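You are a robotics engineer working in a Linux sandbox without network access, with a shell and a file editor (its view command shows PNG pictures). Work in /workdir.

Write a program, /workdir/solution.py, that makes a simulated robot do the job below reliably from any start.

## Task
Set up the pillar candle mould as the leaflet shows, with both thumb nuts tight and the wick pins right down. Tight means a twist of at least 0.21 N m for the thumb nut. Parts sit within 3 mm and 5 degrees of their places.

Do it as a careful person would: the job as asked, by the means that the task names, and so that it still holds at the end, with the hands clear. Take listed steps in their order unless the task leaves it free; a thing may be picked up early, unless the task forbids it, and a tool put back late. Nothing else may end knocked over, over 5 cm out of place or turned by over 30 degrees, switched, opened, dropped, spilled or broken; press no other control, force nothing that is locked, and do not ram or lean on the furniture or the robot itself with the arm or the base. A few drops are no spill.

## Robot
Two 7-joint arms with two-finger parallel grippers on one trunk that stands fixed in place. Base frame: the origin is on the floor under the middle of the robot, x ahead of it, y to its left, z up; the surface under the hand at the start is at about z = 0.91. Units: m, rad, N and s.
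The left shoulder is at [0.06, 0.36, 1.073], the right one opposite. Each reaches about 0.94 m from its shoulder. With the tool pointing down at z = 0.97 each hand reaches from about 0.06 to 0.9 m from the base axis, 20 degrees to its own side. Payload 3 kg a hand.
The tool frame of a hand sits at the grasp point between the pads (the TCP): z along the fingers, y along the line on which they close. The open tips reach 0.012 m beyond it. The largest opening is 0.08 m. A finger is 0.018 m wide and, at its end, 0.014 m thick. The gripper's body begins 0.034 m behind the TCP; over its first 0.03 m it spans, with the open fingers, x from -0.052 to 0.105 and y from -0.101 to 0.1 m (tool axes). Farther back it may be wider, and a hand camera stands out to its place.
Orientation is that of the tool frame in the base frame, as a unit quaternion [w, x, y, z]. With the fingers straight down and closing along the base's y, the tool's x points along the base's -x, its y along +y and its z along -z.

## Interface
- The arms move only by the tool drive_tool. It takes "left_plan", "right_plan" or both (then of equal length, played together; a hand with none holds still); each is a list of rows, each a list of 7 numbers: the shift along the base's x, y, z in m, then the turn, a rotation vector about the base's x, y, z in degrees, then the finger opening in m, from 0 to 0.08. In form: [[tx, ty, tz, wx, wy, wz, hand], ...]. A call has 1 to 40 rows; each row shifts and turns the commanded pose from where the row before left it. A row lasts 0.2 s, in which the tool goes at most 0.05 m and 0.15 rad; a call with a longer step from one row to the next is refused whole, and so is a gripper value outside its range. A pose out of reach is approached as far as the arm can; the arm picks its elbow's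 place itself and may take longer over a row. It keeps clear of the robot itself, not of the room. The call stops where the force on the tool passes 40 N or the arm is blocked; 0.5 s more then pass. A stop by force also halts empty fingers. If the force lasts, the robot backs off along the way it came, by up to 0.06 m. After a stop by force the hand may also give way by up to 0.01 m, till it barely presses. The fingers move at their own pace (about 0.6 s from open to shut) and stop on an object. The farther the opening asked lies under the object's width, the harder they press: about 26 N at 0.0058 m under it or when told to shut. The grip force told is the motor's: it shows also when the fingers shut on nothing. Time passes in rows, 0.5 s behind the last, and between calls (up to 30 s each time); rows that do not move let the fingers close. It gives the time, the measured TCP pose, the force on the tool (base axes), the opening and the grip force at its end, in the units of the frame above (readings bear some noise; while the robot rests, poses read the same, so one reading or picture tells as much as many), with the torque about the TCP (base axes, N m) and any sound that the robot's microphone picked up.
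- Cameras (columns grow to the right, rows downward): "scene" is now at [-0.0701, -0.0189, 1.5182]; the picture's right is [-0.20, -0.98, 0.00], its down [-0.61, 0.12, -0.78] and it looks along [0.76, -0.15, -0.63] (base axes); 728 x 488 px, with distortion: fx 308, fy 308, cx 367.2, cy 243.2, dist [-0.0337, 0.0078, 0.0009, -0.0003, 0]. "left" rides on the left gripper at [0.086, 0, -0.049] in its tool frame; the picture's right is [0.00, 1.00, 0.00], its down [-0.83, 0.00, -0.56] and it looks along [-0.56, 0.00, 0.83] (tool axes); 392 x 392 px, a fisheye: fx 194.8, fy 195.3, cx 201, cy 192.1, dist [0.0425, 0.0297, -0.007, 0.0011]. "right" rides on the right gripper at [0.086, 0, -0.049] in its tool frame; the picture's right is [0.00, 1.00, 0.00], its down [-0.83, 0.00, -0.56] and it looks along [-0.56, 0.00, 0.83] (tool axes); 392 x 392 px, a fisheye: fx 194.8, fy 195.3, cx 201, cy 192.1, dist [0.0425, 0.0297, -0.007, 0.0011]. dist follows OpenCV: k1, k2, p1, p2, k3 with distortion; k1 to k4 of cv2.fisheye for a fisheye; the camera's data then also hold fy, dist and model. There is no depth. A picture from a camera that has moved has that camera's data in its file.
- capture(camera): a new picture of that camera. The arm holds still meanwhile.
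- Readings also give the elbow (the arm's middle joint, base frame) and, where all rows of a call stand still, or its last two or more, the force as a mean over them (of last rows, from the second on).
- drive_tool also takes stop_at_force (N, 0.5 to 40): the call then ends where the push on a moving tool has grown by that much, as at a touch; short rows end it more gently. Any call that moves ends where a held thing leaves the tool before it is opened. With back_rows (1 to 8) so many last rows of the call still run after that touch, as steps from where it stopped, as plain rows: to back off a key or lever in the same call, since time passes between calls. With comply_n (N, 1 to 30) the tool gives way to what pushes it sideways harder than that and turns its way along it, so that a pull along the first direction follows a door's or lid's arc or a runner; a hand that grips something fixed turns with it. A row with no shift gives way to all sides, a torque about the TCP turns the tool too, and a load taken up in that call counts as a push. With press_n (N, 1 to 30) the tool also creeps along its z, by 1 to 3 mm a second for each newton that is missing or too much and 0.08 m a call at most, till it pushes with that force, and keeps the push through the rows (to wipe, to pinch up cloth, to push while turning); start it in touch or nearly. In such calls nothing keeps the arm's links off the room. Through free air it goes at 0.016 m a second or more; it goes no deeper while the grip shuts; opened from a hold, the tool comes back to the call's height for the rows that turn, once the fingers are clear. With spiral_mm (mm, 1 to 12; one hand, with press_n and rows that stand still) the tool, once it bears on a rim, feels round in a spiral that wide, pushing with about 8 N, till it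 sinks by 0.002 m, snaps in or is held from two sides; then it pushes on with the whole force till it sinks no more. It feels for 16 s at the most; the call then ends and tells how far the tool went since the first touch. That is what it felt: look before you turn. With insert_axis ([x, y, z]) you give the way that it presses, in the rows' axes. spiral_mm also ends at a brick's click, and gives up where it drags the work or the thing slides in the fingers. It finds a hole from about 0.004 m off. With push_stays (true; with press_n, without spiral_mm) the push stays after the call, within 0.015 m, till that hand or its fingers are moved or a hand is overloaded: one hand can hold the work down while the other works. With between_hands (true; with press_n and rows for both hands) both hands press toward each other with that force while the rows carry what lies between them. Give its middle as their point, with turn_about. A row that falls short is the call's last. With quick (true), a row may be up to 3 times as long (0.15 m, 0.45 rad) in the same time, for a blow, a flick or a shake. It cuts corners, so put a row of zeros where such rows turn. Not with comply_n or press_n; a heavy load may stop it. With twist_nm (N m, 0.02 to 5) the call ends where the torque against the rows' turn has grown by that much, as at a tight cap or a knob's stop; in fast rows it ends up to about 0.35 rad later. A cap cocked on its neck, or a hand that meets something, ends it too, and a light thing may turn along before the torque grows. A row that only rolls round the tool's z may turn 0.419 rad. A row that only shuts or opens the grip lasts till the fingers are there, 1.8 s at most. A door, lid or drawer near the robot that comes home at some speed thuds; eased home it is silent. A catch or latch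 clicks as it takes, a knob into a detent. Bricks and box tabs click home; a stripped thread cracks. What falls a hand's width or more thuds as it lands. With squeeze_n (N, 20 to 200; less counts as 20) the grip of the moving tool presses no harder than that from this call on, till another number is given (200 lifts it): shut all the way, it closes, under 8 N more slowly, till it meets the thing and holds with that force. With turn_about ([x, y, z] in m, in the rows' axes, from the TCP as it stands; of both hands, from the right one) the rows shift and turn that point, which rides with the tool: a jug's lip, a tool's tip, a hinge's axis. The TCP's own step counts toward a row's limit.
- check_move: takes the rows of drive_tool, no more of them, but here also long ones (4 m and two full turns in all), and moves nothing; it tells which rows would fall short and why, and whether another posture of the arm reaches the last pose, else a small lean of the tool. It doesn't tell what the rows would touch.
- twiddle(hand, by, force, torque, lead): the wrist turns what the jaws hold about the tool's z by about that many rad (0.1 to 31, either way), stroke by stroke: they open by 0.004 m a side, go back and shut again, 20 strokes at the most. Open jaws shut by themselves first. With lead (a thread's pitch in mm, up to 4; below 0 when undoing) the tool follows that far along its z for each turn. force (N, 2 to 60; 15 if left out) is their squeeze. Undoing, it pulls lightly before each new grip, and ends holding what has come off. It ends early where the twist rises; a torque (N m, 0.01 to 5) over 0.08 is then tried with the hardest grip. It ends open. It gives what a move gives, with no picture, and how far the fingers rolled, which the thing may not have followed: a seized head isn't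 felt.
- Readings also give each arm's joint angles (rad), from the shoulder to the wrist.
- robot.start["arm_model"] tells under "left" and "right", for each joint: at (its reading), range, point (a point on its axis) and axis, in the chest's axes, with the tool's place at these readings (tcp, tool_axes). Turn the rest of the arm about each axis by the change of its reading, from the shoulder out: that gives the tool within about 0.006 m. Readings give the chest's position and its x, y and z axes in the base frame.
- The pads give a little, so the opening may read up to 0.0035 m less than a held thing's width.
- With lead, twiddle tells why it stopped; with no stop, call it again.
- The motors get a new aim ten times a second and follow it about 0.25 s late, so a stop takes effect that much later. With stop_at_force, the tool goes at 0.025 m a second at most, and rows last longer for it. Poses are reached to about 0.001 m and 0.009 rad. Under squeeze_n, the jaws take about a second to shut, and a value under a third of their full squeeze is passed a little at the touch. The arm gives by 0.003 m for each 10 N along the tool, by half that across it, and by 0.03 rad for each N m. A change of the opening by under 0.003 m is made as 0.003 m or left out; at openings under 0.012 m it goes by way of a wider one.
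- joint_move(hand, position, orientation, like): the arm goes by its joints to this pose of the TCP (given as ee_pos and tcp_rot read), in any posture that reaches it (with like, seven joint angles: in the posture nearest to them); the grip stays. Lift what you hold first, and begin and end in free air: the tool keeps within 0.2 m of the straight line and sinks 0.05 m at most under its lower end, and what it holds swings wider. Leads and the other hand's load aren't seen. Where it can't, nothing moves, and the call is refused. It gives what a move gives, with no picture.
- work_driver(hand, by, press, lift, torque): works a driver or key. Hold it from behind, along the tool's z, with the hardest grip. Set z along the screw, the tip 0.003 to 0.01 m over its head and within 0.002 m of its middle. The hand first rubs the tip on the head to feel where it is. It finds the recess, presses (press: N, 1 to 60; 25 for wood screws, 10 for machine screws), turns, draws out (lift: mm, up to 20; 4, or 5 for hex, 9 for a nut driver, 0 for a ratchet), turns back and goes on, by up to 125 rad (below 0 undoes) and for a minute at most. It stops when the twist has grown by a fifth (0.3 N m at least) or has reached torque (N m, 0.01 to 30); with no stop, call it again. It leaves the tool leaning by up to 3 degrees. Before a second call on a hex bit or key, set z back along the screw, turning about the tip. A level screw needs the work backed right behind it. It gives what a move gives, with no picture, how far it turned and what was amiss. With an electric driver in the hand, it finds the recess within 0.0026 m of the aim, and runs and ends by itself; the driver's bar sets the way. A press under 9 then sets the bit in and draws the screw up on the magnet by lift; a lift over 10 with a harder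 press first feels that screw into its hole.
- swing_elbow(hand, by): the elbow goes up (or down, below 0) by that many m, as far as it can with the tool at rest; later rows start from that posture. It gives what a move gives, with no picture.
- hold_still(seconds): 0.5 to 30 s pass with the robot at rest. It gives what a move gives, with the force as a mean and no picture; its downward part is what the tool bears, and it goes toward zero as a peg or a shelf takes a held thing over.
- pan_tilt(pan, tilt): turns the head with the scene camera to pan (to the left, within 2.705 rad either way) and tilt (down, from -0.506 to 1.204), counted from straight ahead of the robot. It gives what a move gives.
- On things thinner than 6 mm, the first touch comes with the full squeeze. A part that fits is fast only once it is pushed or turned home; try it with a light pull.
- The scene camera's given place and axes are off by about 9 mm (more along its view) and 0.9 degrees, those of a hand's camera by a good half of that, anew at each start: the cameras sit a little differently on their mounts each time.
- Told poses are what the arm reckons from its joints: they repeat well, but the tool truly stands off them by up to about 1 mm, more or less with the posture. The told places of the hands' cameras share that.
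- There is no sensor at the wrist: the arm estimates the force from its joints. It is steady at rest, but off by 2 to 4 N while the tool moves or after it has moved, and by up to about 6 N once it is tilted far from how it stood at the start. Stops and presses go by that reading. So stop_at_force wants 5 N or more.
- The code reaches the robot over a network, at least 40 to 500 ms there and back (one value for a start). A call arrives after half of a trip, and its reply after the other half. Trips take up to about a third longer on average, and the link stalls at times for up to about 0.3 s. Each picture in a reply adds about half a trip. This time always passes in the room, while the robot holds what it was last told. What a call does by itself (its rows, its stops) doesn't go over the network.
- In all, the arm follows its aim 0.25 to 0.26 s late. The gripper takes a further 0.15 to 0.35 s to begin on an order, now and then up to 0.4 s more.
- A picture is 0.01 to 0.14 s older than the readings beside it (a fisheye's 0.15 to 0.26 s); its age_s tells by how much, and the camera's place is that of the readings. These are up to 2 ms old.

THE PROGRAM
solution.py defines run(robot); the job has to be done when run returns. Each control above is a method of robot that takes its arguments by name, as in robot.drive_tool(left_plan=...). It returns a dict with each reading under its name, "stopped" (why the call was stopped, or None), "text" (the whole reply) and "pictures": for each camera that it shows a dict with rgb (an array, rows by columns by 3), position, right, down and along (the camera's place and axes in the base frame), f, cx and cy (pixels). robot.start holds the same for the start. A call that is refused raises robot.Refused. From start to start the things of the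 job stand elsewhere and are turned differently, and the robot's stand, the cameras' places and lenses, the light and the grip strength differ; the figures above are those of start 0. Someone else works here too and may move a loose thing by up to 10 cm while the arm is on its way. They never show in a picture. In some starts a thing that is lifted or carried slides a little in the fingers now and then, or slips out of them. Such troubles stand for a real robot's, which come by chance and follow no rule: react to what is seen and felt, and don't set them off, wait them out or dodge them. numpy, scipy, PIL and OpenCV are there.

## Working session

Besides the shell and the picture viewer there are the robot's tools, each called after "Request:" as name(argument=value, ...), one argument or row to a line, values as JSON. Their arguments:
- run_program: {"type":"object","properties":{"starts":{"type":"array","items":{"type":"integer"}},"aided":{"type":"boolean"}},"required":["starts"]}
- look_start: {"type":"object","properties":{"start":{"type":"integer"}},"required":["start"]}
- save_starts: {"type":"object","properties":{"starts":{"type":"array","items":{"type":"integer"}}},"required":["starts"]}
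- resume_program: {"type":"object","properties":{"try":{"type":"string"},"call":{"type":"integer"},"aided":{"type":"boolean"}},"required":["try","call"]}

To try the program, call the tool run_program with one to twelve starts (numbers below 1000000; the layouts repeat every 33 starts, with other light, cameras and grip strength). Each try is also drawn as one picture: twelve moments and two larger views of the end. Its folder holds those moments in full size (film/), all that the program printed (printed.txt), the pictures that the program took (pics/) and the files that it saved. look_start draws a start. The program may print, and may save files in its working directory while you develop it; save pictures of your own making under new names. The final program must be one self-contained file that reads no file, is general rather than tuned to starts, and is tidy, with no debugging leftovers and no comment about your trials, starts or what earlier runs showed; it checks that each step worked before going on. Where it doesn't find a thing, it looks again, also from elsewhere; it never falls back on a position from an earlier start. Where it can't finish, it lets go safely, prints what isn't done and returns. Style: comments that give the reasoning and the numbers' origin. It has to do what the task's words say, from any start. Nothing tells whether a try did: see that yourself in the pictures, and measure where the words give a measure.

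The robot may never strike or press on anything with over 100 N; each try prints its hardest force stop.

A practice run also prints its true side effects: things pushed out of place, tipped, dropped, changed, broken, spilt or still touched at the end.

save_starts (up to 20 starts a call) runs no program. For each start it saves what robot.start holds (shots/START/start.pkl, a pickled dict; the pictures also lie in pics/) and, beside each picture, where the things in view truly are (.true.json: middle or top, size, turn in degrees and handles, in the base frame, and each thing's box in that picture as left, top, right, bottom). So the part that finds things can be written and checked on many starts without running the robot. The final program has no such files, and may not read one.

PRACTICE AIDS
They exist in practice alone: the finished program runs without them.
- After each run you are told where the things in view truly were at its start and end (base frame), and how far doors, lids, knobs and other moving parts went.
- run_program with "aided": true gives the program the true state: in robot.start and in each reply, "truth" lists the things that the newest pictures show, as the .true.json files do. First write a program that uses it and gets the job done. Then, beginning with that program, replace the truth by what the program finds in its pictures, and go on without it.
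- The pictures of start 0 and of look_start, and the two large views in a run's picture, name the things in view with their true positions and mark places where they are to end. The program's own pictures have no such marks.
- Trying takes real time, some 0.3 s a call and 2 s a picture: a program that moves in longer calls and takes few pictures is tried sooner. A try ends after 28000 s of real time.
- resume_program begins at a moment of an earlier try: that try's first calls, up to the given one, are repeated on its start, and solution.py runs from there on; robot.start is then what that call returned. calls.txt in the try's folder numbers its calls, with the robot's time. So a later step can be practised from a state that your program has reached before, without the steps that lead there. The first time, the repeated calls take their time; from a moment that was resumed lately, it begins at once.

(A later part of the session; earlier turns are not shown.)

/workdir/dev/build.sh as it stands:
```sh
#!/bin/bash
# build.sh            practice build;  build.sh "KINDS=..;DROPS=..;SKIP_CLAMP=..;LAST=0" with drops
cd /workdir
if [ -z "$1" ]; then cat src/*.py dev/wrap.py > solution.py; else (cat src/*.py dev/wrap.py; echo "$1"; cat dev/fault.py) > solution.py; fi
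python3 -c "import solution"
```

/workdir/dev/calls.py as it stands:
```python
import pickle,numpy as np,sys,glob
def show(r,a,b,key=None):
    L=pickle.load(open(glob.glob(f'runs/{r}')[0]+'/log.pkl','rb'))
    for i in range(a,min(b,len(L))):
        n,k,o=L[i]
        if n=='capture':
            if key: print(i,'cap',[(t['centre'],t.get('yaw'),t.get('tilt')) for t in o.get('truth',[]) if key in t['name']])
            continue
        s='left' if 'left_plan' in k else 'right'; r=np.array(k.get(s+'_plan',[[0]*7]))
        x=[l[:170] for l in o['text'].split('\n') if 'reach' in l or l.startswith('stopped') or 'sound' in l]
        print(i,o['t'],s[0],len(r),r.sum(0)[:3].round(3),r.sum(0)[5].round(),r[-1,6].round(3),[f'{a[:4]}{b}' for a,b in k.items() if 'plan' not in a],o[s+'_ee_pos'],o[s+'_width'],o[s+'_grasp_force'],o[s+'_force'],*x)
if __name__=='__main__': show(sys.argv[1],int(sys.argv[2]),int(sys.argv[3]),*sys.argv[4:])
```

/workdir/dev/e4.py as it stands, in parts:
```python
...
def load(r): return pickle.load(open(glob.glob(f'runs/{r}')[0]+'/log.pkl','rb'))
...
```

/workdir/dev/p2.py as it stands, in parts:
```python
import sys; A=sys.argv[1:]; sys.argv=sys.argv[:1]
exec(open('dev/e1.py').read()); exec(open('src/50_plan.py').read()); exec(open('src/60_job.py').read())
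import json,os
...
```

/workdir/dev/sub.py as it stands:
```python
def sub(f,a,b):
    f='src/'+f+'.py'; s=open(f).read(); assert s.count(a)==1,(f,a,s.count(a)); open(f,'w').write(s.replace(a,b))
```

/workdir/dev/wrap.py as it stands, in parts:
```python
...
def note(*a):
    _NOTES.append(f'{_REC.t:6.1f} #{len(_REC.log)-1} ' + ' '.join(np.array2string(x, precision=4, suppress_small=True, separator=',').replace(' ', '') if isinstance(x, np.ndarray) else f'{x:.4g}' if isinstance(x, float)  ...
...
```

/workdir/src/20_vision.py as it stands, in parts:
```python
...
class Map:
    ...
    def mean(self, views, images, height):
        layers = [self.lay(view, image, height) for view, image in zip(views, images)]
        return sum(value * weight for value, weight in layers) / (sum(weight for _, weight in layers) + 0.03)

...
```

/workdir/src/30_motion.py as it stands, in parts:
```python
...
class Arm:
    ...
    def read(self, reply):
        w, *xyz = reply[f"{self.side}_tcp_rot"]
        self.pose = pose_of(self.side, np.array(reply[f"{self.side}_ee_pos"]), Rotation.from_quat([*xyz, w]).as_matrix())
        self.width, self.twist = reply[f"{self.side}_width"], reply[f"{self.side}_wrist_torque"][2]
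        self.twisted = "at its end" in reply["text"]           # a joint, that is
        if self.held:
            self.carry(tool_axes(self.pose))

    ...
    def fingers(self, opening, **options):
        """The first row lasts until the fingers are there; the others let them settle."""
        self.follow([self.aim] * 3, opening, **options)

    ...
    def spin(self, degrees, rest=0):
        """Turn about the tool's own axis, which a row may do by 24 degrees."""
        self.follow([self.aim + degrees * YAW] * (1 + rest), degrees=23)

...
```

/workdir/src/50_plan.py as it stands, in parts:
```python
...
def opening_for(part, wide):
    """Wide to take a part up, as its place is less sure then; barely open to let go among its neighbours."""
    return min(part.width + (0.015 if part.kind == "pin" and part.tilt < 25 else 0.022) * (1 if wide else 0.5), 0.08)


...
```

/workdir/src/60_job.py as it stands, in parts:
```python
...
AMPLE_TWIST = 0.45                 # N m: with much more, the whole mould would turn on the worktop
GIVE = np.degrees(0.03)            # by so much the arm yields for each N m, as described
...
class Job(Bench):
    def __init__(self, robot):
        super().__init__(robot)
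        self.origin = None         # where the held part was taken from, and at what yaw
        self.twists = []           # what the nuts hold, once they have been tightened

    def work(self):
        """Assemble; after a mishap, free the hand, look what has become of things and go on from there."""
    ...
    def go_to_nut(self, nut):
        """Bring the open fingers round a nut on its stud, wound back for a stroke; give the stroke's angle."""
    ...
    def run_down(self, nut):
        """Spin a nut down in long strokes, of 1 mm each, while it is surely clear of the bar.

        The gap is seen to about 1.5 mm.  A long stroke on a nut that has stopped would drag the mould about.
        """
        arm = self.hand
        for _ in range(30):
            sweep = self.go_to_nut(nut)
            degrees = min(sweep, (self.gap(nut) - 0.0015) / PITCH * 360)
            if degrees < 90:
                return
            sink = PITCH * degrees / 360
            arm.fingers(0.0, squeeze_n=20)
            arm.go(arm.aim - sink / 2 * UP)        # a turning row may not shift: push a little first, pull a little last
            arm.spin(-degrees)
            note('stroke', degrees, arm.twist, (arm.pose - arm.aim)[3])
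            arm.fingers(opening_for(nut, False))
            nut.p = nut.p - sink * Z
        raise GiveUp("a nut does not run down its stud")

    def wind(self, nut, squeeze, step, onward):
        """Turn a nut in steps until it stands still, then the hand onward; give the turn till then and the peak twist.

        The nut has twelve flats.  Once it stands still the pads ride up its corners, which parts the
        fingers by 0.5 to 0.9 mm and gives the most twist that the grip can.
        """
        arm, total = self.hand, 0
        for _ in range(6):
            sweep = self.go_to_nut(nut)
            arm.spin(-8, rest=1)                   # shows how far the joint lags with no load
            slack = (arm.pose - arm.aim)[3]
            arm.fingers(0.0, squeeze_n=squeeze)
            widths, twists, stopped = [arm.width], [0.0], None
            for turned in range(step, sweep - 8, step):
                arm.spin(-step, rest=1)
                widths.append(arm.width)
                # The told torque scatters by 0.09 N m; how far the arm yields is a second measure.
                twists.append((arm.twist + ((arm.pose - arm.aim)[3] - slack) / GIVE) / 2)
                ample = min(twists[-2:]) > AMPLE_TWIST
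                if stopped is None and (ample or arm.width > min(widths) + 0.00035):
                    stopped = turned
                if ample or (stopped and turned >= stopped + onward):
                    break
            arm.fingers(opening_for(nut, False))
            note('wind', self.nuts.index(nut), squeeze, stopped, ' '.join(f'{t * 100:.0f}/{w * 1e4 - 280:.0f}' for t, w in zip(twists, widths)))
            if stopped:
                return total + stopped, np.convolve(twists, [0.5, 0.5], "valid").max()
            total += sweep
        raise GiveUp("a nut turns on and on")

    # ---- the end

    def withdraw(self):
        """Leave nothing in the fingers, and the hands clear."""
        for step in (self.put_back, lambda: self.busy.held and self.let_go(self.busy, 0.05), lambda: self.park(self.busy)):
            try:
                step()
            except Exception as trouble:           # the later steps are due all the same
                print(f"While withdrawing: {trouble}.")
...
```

```bash
cd /workdir && grep -E "wind|nut [01] " runs/035_start245/notes.txt | tail -26 | cut -c1-200; echo ---; grep -B8 -A6 "passed\|40" runs/035_start243/notes.txt | grep -B8 -A6 "stop .*pass\|stop .*40" | cut -c1-170 | head -40; echo ---; tail -32 runs/035_start248/notes.txt | cut -c1-170 | head -22
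```

```text
 552.0 #352 nut 0 1.207 0.6667 72 296
 559.6 #358 nut 1 7.71 0.7639 72 296
 574.5 #367 nut 1 7.738 0.7222 72 296
 589.3 #376 nut 1 5.49 0.6806 72 296
 604.3 #385 nut 1 4.445 0.726 73 296
 618.9 #394 nut 1 3.416 0.6528 72 296
 633.4 #403 nut 1 4.066 0.7361 72 296
 648.4 #412 nut 1 1.173 0.7222 72 296
 652.9 #417 nut 1 1.255 0.6944 72 296
 674.1 #435 wind 1 20 None 0/14 13/14 8/14 15/14 8/14 17/14 4/14 3/14 18/14 10/14 10/14 13/14 7/14 7/14 2/14
 680.1 #439 nut 1 0.9015 0.7361 72 296
 691.9 #449 wind 1 20 120 0/11 5/11 9/11 13/11 10/11 19/8 20/14
 701.3 #454 nut 0 1.18 0.6944 72 296
 723.2 #472 wind 0 20 None 0/11 11/11 6/11 25/11 12/11 18/11 12/11 15/11 16/11 10/11 23/11 18/11 15/11 23/8 11/8
 729.0 #476 nut 0 0.3443 0.875 72 296
 750.2 #494 wind 0 20 None 0/11 14/11 7/11 7/11 -1/11 1/11 11/8 18/8 16/8 12/8 9/8 9/8 12/8 12/8 20/8
 756.0 #498 nut 0 -0.07945 0.7917 72 296
 776.0 #516 wind 0 20 None 0/14 26/14 7/11 24/14 21/11 -4/11 24/14 18/11 -0/11 18/14 15/11 1/11 6/14 14/11 9/11
 782.0 #520 nut 0 -0.1147 0.7639 72 296
 801.6 #538 wind 0 20 None 0/14 27/11 8/11 20/14 23/11 3/11 10/14 29/11 5/11 17/14 20/11 -1/11 15/14 21/11 -2/11
 807.4 #542 nut 0 -0.2899 0.7681 69 296
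 827.2 #560 wind 0 20 None 0/14 24/11 10/11 7/14 17/11 -2/11 13/14 27/11 -4/11 15/14 22/11 2/11 13/14 23/11 -9/11
 833.2 #564 nut 0 -0.4982 0.8676 68 296
 852.9 #582 wind 0 20 None 0/14 25/11 -5/11 14/14 19/11 -3/11 0/14 23/11 3/11 6/14 14/11 7/14 15/14 23/11 1/11
    self.wind(nut, 20, 20, 0)
  File "solution.py", line 1787, in wind
---
 468.9 #258 insert nut [0.,0.] short 9.8 [0.5518,0.925]
 471.2 #261 stack [0.227,-0.0761] -0.08733 0.9833 204
 481.1 #267 stop stopped in row 5 (right hand): the force on the tool changed 
 481.1 #267 insert nut [1.1723,1.6204] short 0.2999 [1.4864,1.6004]
 484.8 #270 stack [-0.7866,0.3152] 0.3337 0.9575 279
 484.8 #270 PLACED nut 0.7093 0.9143 70
 489.8 #272 sight nut [1.0078,0.6782] 1 71
 493.6 #275 sight nut [0.5161,0.0277] 1 80
 500.6 #280 stop stopped in row 1 (right hand): the force on the tool passed  
 500.6 #280 grip nut right 0.01 [8.2494,0.,0.] 0.0294
 500.6 #281 hold [0.2956,0.2485,12.4001] 1 37
 508.4 #285 held nut [0.0143,0.0053,0.] 1 36 0.0294
 508.4 #285 stack [1.1467,-0.1872] 0.37 0.8133 339
 511.2 #287 stack [-0.2803,-0.0239] -0.000115 0.863 350
 518.9 #292 stop stopped in row 6 (right hand): the force on the tool changed 
---
 238.2 #123 stop stopped in row 3 (right hand): the force on the tool changed 
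 238.2 #123 set down bar [0.512,-0.144,0.91] 0 0.0001001
 242.2 #126 sight bar [0.1732,-0.3932] 0.9833 120
 248.6 #129 sight narrow tube [0.258,-0.0607] 0.9744 117
 252.7 #132 sight narrow tube [-0.0047,-0.3435] 0.6573 143
 255.2 #133 grip narrow tube right 0.01 [90.072,10.,0.] 0.0414
 255.2 #134 hold [-12.4828,0.1574,69.2845] 0.8021 96
 260.4 #136 stop stopped in row 7 (right hand): the held thing left the tool; 
 260.4 #136 MISHAP the narrow tube slipped out of the fingers
 279.0 #144 find stack 0.9255 [-0.3254,-1.1253,0.] 0.4398
 279.0 #144 identify narrow tube 0.58/73t0 0.51/68t0 0.20/106t90 0.15/124t90
 279.0 #144 identify narrow tube 0.14/413t135 0.12/395t60 0.12/393t120 0.11/420t26
 279.0 #144 seat? narrow tube 0.1607 56 [8.1982,-13.5359,0.] 0.5
 313.9 #158 find stack 0.9399 [-0.4486,0.1641,0.] -0.3274
 313.9 #158 identify narrow tube 0.21/219t90 0.19/247t90 0.10/412t90 0.05/484t0
 313.9 #158 identify narrow tube 0.11/571t120 0.10/410t14 0.09/513t89 0.09/514t91
 313.9 #158 seat? narrow tube 0.03597 417 [-0.2799,-5.4274,0.] 0.5
 351.0 #170 find stack 0.929 [-0.0782,0.0293,0.] 0.02456
 351.0 #170 identify narrow tube 0.21/287t90 0.35/23t0 0.12/352t0 0.11/426t90
 351.0 #170 identify narrow tube 0.13/598t11 0.09/594t5 0.07/641t89 0.07/642t91
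 351.0 #170 seat? narrow tube 0.05016 618 [4.2783,-2.7573,0.] 0.5
 351.0 #170 GIVE UP Traceback (most recent call last):
```

```bash
cd /workdir && export OMP_NUM_THREADS=1 && python3 dev/calls.py 035_start243 272 283 | cut -c1-220; echo; python3 dev/calls.py 035_start248 133 138 | cut -c1-220; python3 - <<'E'
import pickle,glob,re,numpy as np
for r in sorted(glob.glob('runs/03[01345]_start*')):
    N=open(r+'/notes.txt').read().split('\n')
    idx=[(int(l.split()[1][1:]),l) for l in N if 'slipped' in l and 'MISHAP' in l]
    if not idx: continue
    L=pickle.load(open(r+'/log.pkl','rb'))
    for i,l in idx:
        k=max(j for j in range(i) if 'squeeze_n' in L[j][1]); side='left' if 'left_plan' in L[k][1] else 'right'
        p0=np.array(L[k][2][side+'_ee_pos']); p=np.array(L[i][2][side+'_ee_pos'])
        nxt=[x for x in N if 'closer' in x and int(x.split()[1][1:])>i][:1]
        print(r[-3:],' '.join(l.split()[4:-5]),'from',p0[:2].round(2),'moved',(p-p0).round(3),'dt',round(L[i][2]['t']-L[k][2]['t'],1),nxt[0].split(None,2)[2][7:] if nxt else '')
E
```

```text
273 491.1 r 1 [0.001 0.    0.001] -0.0 0.051 [] [0.6583, -0.539, 0.9544] 0.0516 0.1 [0.7, 0.5, -0.7]
274 493.6 r 9 [ 0.     0.    -0.031] 0.0 0.051 ['stop8'] [0.6583, -0.5393, 0.925] 0.0516 0.3 [-1.3, -1.6, 2.2]
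276 495.3 r 3 [ 0.001  0.    -0.001] 0.0 0.051 [] [0.658, -0.5392, 0.9247] 0.0516 0.1 [-1.4, -0.1, 2.8]
277 496.7 r 3 [ 0.001  0.    -0.001] -0.0 0.051 [] [0.6583, -0.5392, 0.9247] 0.0516 0.4 [-5.2, -1.6, 5.4]
278 498.0 r 3 [ 0.  0. -0.] 0.0 0.051 [] [0.6586, -0.5394, 0.925] 0.0516 0.0 [-7.7, -0.8, 6.9]
279 499.4 r 3 [ 0.     0.    -0.001] 0.0 0.051 [] [0.6585, -0.5395, 0.9251] 0.0514 0.1 [-8.4, -0.8, 8.8]
280 500.6 r 3 [0. 0. 0.] 0.0 0.0 ['sque30'] [0.6606, -0.5377, 0.9224] 0.0294 32.3 [-0.8, -1.4, -0.4] stopped in row 1 (right hand): the force on the tool passed its limit at 40 N (the readings are from after the stop); t
282 502.1 r 2 [0.   0.   0.02] 0.0 0.0 [] [0.6603, -0.5375, 0.9417] 0.0294 32.0 [-1.1, 0.2, -3.0]

133 255.2 r 3 [0. 0. 0.] 0.0 0.0 ['sque30'] [0.5598, 0.1405, 0.9804] 0.0414 29.0 [-0.6, -0.8, 1.6]
135 256.9 r 2 [0.   0.   0.02] 0.0 0.0 [] [0.5596, 0.1412, 1.0007] 0.0414 29.1 [0.4, 0.9, -2.5]
136 260.4 r 7 [0.    0.    0.148] 0.0 0.0 [] [0.5598, 0.1408, 1.1486] 0.0 29.4 [0.8, -2.2, -0.1] stopped in row 7 (right hand): the held thing left the tool; the commanded pose is now the measured one
137 265.8 r 23 [ 0.     0.    -0.019] 135.0 0.08 [] [0.5605, 0.1408, 1.1298] 0.0798 0.1 [1.1, 0.2, -2.1]
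205 narrow tube from [0.78 0.01] moved [-0.002 -0.001  0.113] dt 2.9 narrow tube 0.9383 405 [0.7319,0.0709,0.9305] 90
211 bar from [ 0.54 -0.16] moved [ 0.    -0.     0.097] dt 2.4 bar 0.6942 484 [0.569,-0.15,0.916] 0
211 bar from [ 0.57 -0.15] moved [ 0.    -0.001  0.102] dt 2.5 bar 0.7388 490 [0.5652,-0.1504,0.916] 0
211 nut from [ 0.54 -0.51] moved [-0.    -0.     0.162] dt 3.4 nut 0.9877 243 [0.5512,-0.5427,0.9155] 180
213 wide tube from [0.58 0.01] moved [-0.001  0.     0.157] dt 3.5 wide tube 0.9737 495 [0.6942,0.0329,0.9379] 90
213 nut from [ 0.54 -0.47] moved [-0.    0.    0.02] dt 1.6 nut 0.9848 198 [0.5365,-0.4738,0.9195] 0
213 nut from [ 0.54 -0.47] moved [0.    0.    0.133] dt 3.1 nut 0.8579 190 [0.6308,-0.5959,0.9195] 0
213 nut from [ 0.63 -0.6 ] moved [ 0.    -0.001  0.025] dt 2.2 
215 wide cone from [0.58 0.04] moved [ 0.025 -0.06   0.186] dt 5.2 wide cone 1 290 [0.5679,0.0417,0.9266] 180
216 narrow cone from [ 0.83 -0.09] moved [-0.012 -0.004  0.145] dt 3.0 narrow cone 1 289 [0.8323,-0.1017,0.9174] 0
216 narrow cone from [ 0.83 -0.1 ] moved [-0.106 -0.009  0.168] dt 10.5 narrow cone 0.8676 136 [0.7279,-0.1117,0.9294] 0
213 narrow cone from [ 0.79 -0.21] moved [-0.001  0.     0.021] dt 1.6 narrow cone 1 286 [0.7942,-0.2155,0.9174] 0
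217 narrow cone from [ 0.77 -0.21] moved [-0.004 -0.001  0.167] dt 3.4 narrow cone 0.9393 214 [0.6778,-0.0915,0.9358] 4.13
237 narrow tube from [0.64 0.07] moved [-0.001  0.     0.114] dt 4.6 narrow tube 0.8732 497 [0.5659,0.0359,0.9305] 90
237 nut from [ 0.52 -0.38] moved [ 0.   -0.    0.02] dt 2.0 nut 0.84 225 [0.5198,-0.3774,0.9195] 0
237 nut from [ 0.7  -0.54] moved [-0.     0.     0.108] dt 3.3 nut 0.5222 203 [0.6982,-0.5917,0.9195] 0
248 narrow tube from [0.56 0.14] moved [0.    0.    0.168] dt 5.2 
```

```bash
cd /workdir && export OMP_NUM_THREADS=1 && cat > dev/w2.py <<'E'
import pickle,glob,sys,numpy as np
from scipy.spatial.transform import Rotation as R
out=[]
for r in sorted(sum((glob.glob(p) for p in sys.argv[1:]),[])):
    L=pickle.load(open(r+'/log.pkl','rb')); N=open(r+'/notes.txt').read().split('\n')
    yaw=lambda o:np.degrees(np.arctan2(*R.from_quat(np.roll(o['right_tcp_rot'],-1)).as_matrix()[1::-1,0]))
    gap=None
    for l in N:
        w=l.split()
        if len(w)>4 and w[2]=='nut' and w[3] in '01': gap=float(w[4])
        if len(w)>4 and w[2]=='wind':
            end=int(w[1][1:]); n=len(w)-6; g=end-n   # grip call
            assert 'squeeze_n' in L[g][1],(r,l)
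            step=20 if w[4]=='20' else 4
            y0=yaw(L[g-1][2]); rows=[(L[k][2]['right_wrist_torque'][2],((yaw(L[k][2])-y0+step*(k-g))+180)%360-180,L[k][2]['right_width'],L[k][2]['right_grasp_force'],L[k][2]['right_joint angles'][6]) for k in range(g,end)]
            out.append(dict(r=r[-12:-9]+'_'+r[-3:],nut=int(w[3]),sq=int(w[4]),stop=None if w[5]=='None' else int(w[5]),gap=gap,pre=L[g-1][2]['right_wrist_torque'][2],rows=np.array(rows)))
pickle.dump(out,open('/tmp/winds.pkl','wb'))
E
python3 dev/w2.py 'runs/03[1345]_start*' && python3 - <<'E'
import pickle,numpy as np,collections
W=pickle.load(open('/tmp/winds.pkl','rb'))
by=collections.defaultdict(list)
for w in W: by[w['r']].append(w)
for r,ws in by.items():
    free=[w for w in ws if w['sq']==20 and w['stop'] is None and w['gap']>0.3]
    rise=lambda w:(w['rows'][:,2]-np.minimum.accumulate(w['rows'][:,2])).max()*1e4
    t=np.concatenate([w['rows'][1:,0] for w in free]) if free else np.zeros(1); y=np.concatenate([w['rows'][1:,1] for w in free])/1.72 if free else np.zeros(1)
    print(r,'free t %.2f±%.2f y %.2f±%.2f'%(t.mean(),t.std(),y.mean(),y.std()),'rise',''.join('%.0f'%rise(w) for w in ws if w['sq']==20 and w['stop'] is None),'| tight',' '.join('%s:%.0f'%(w['stop'],rise(w)) for w in ws if w['sq']==45),'F%.0f'%ws[-1]['rows'][:,3].mean())
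E
```

```text
031_212 free t -0.01±0.06 y -0.08±0.11 rise 000 | tight 8:8 12:7 F25
031_214 free t -0.06±0.11 y -0.05±0.10 rise 00 | tight 20:4 12:4 F29
031_215 free t -0.05±0.08 y -0.03±0.09 rise 00 | tight 28:6 16:6 28:6 F24
031_216 free t -0.08±0.08 y 0.09±0.07 rise 00 | tight 8:7 28:7 F29
031_218 free t -0.02±0.09 y -0.03±0.10 rise 0000 | tight 4:4 20:4 F44
031_219 free t 0.02±0.06 y -0.03±0.12 rise 000 | tight 28:9 28:9 F36
031_220 free t -0.08±0.07 y 0.03±0.10 rise 000 | tight 28:7 8:7 28:7 8:7 F23
031_221 free t 0.03±0.07 y -0.00±0.08 rise 00 | tight 12:5 16:6 F40
033_211 free t -0.06±0.07 y -0.13±0.09 rise 00 | tight 16:7 24:7 F34
033_213 free t -0.07±0.08 y -0.03±0.10 rise 0000 | tight 28:7 24:7 28:7 F21
033_217 free t -0.03±0.04 y -0.11±0.07 rise 0 | tight 32:8 16:8 F29
033_222 free t -0.03±0.07 y -0.11±0.07 rise 30 | tight 40:6 20:6 F27
033_223 free t -0.03±0.08 y 0.03±0.14 rise 00033 | tight 28:7 24:4 F39
033_224 free t 0.06±0.08 y 0.02±0.11 rise 000 | tight 92:8 8:8 32:8 F33
033_225 free t 0.02±0.09 y 0.01±0.11 rise 03003 | tight 8:7 8:7 F31
033_226 free t -0.11±0.07 y -0.02±0.06 rise 0 | tight 52:4 32:8 24:4 F32
033_227 free t -0.06±0.09 y -0.02±0.12 rise 0000 | tight 24:5 16:5 F36
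034_228 free t 0.13±0.09 y 0.07±0.13 rise 00 | tight 8:4 8:6 F35
034_229 free t -0.01±0.09 y 0.03±0.06 rise 00 | tight 12:6 8:1 F39
034_230 free t -0.16±0.08 y -0.08±0.10 rise 00 | tight 28:7 8:7 F45
034_231 free t 0.07±0.13 y -0.09±0.08 rise 00 | tight 24:4 4:4 F44
034_233 free t -0.05±0.07 y -0.07±0.12 rise 00 | tight 28:8 4:8 F26
034_234 free t -0.03±0.05 y -0.02±0.10 rise 0000 | tight 20:6 24:9 F28
034_235 free t 0.04±0.09 y -0.01±0.07 rise 00 | tight 28:6 24:6 F25
034_236 free t -0.03±0.11 y -0.02±0.07 rise 00 | tight 8:8 8:5 F38
034_237 free t -0.14±0.10 y -0.02±0.10 rise 0000 | tight 8:7 12:7 F38
034_238 free t 0.03±0.08 y -0.04±0.07 rise 0 | tight 20:2 24:4 F40
034_239 free t 0.00±0.06 y -0.06±0.12 rise 00 | tight 24:4 8:7 F39
035_232 free t 0.06±0.05 y 0.04±0.09 rise 00 | tight 4:7 4:6 F33
035_240 free t -0.02±0.08 y -0.10±0.09 rise 00 | tight 12:7 28:7 F35
035_241 free t 0.13±0.09 y 0.04±0.15 rise 00 | tight 36:10 24:10 F21
035_242 free t -0.01±0.07 y 0.02±0.06 rise 00 | tight 20:3 32:9 F43
035_243 free t 0.21±0.11 y -0.05±0.14 rise 00 | tight 28:2 28:2 F32
035_244 free t -0.09±0.10 y -0.05±0.12 rise 00 | tight 156:7 20:7 4:7 F32
035_245 free t 0.19±0.07 y 0.05±0.09 rise 0003333 | tight  F16
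035_246 free t -0.02±0.09 y -0.05±0.07 rise 02 | tight 32:7 12:7 F38
035_247 free t -0.00±0.05 y -0.02±0.07 rise 0 | tight 36:3 8:5 F36
035_249 free t 0.10±0.07 y 0.03±0.09 rise 000 | tight 8:2 8:5 F39
035_250 free t 0.06±0.10 y -0.05±0.07 rise 00 | tight 4:8 4:8 F32
```

```bash
cd /workdir && python3 - <<'E'
import pickle,numpy as np,collections,glob
W=pickle.load(open('/tmp/winds.pkl','rb'))
by=collections.defaultdict(list)
for w in W: by[w['r']].append(w)
A=[];P=[]
for r,ws in by.items():
    N=open(f'runs/{r[:3]}_start{r[-3:]}/notes.txt').read().split('\n')
    st=[float(l.split()[4]) for l in N if ' stroke ' in l]
    free=[w for w in ws if w['sq']==20 and w['stop'] is None and w['gap']>0.3]
    if not free or r=='035_245': continue
    t=np.concatenate([w['rows'][1:,0] for w in free]); y=np.concatenate([w['rows'][1:,1] for w in free])
    pre=[w['pre'] for w in ws]
    A.append((t.mean(),np.mean(st),np.mean(pre),y.mean()/1.72))
    # peaks in the tight phase, baseline removed
    ev=[]
    for w in ws:
        if w['sq']!=45: continue
        R=w['rows']; 
        ev.append((np.convolve(R[1:,0]-t.mean(),[.5,.5],'valid').max(),np.convolve((R[1:,1]-y.mean())/1.72,[.5,.5],'valid').max()))
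    P.append((ws[-1]['rows'][:,3].mean(),*np.mean(ev,0),r))
A=np.array(A); print(A.mean(0).round(3),A.std(0).round(3)); print('resid stroke',(A[:,0]-A[:,1]).std().round(3),'pre',(A[:,0]-A[:,2]).std().round(3))
print(' '.join(f'{f:.0f}:{a:.2f}/{b:.2f}' for f,a,b,r in sorted(P)))
E
```

```text
[-0.008 -0.006  0.01  -0.026] [0.074 0.072 0.08  0.05 ]
resid stroke 0.035 pre 0.038
21:0.27/0.29 21:0.32/0.34 23:0.27/0.24 24:0.40/0.36 25:0.39/0.32 25:0.32/0.44 26:0.32/0.43 27:0.40/0.53 28:0.33/0.43 29:0.35/0.56 29:0.46/0.31 29:0.39/0.50 31:0.38/0.45 32:0.35/0.40 32:0.42/0.57 32:0.52/0.43 32:0.43/0.44 33:0.40/0.38 33:0.40/0.37 34:0.45/0.53 35:0.49/0.61 35:0.55/0.48 36:0.45/0.37 36:0.49/0.56 36:0.51/0.54 38:0.54/0.61 38:0.55/0.55 38:0.56/0.54 39:0.40/0.53 39:0.41/0.55 39:0.46/0.49 39:0.48/0.49 40:0.48/0.59 40:0.48/0.50 43:0.42/0.58 44:0.44/0.68 44:0.54/0.68 45:0.53/0.56
```

```bash
cd /workdir && export OMP_NUM_THREADS=1 && python3 - <<'E'
exec(open('dev/sub.py').read())
sub('60_job','''        self.twists = []           # what the nuts hold, once they have been tightened
''','''        self.twists = []           # what the nuts hold, once they have been tightened
        self.idle = [0.0]          # the torques told while a nut spins freely: their mean is the reading's offset
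''')
sub('60_job','''            arm.spin(-degrees)
            note('stroke\'''','''            arm.spin(-degrees)
            self.idle.append(arm.twist)
            note('stroke\'''')
s=open('src/60_job.py').read()
a=s.index('    def wind('); b=s.index('    # ---- the end')
s=s[:a]+'''    def wind(self, nut, squeeze, step, onward):
        """Turn a nut in steps until it stands still, then the hand onward; give the turn till then and the peak twist.

        The nut has twelve flats.  Once it stands still the pads ride up its corners, which gives the most
        twist that the grip can, and parts the fingers by 0.5 to 0.9 mm; their gauge has steps of up to 0.4 mm.
        """
        arm, total = self.hand, 0
        for _ in range(4):         # strokes enough for twice the gap that run_down leaves
            sweep = self.go_to_nut(nut)
            arm.spin(-8, rest=1)                   # shows how far the joint lags with no load
            slack = (arm.pose - arm.aim)[3]
            arm.fingers(0.0, squeeze_n=squeeze)
            widths, twists, stopped = [arm.width], [0.0], None
            for turned in range(step, sweep - 8, step):
                arm.spin(-step, rest=1)
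                widths.append(arm.width)
                # The told torque scatters by 0.09 N m; how far the arm yields is a second measure.
                twists.append((arm.twist - np.mean(self.idle) + ((arm.pose - arm.aim)[3] - slack) / GIVE) / 2)
                ample = min(twists[-2:]) > AMPLE_TWIST
                if stopped is None and (ample or arm.width > min(widths) + 0.00025):
                    stopped = turned
                if ample or (stopped and turned >= stopped + onward):
                    break
            arm.fingers(opening_for(nut, False))
            note('wind', self.nuts.index(nut), squeeze, stopped, ' '.join(f'{t * 100:.0f}/{w * 1e4 - 280:.0f}' for t, w in zip(twists, widths)))
            total += stopped or sweep
            if stopped:
                break
        return total, np.convolve(twists, [0.5, 0.5], "valid").max()

'''+s[b:]
open('src/60_job.py','w').write(s)
E
dev/build.sh; python3 - <<'E'
import pickle,numpy as np,collections
W=pickle.load(open('/tmp/winds.pkl','rb'))
# what the lower threshold would have changed
for w in W:
    R=w['rows']; step=20 if w['sq']==20 else 4
    rise=R[:,2]-np.minimum.accumulate(R[:,2]); k=np.argmax(rise>0.00025) if (rise>0.00025).any() else None
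    new=None if k is None else k*step
    if new!=w['stop'] and new is not None: print(w['r'],w['sq'],w['stop'],'->',new,'gap %.1f'%w['gap'],end=' | ')
E
```

```text
031_219 45 28 -> 4 gap -0.1 | 031_219 45 28 -> 24 gap 0.1 | 033_213 45 28 -> 24 gap -0.2 | 033_213 45 24 -> 20 gap -0.0 | 033_213 45 28 -> 24 gap -0.1 | 033_217 20 180 -> 160 gap 0.8 | 033_217 45 32 -> 28 gap 0.4 | 033_222 20 None -> 60 gap 1.6 | 033_222 20 180 -> 140 gap 0.7 | 033_222 20 160 -> 140 gap 0.3 | 033_222 45 40 -> 8 gap 0.2 | 033_223 20 180 -> 160 gap 1.4 | 033_223 20 None -> 60 gap 0.1 | 033_223 20 None -> 40 gap 0.1 | 033_224 20 180 -> 140 gap 0.3 | 033_224 20 240 -> 220 gap 0.4 | 033_224 45 92 -> 88 gap 0.1 | 033_224 45 8 -> 4 gap -0.1 | 033_224 45 32 -> 28 gap -0.1 | 033_225 20 None -> 280 gap 0.9 | 033_225 20 80 -> 20 gap 0.0 | 033_225 20 None -> 40 gap 0.4 | 033_225 20 80 -> 20 gap 0.1 | 033_227 20 180 -> 160 gap 2.7 | 033_227 45 24 -> 20 gap -0.4 | 034_230 45 28 -> 24 gap 0.3 | 034_233 20 240 -> 160 gap -0.3 | 034_233 45 28 -> 24 gap -0.4 | 034_234 20 60 -> 20 gap -0.1 | 034_234 45 20 -> 16 gap -0.4 | 034_234 45 24 -> 20 gap -0.2 | 034_235 20 140 -> 120 gap -0.3 | 034_235 45 28 -> 24 gap 0.6 | 034_235 45 24 -> 20 gap -0.7 | 034_239 45 8 -> 4 gap -0.3 | 035_240 20 240 -> 200 gap 0.6 | 035_240 20 140 -> 120 gap 0.5 | 035_240 45 28 -> 4 gap 0.4 | 035_241 20 140 -> 120 gap 1.6 | 035_241 45 36 -> 4 gap 1.7 | 035_241 45 24 -> 20 gap 0.7 | 035_242 20 220 -> 180 gap 0.7 | 035_242 45 32 -> 28 gap 0.4 | 035_244 20 180 -> 140 gap 0.1 | 035_245 20 None -> 60 gap -0.1 | 035_245 20 None -> 60 gap -0.1 | 035_245 20 None -> 60 gap -0.3 | 035_245 20 None -> 60 gap -0.5 | 035_246 45 32 -> 4 gap -0.2 | 035_247 45 36 -> 4 gap -0.3 | 
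```

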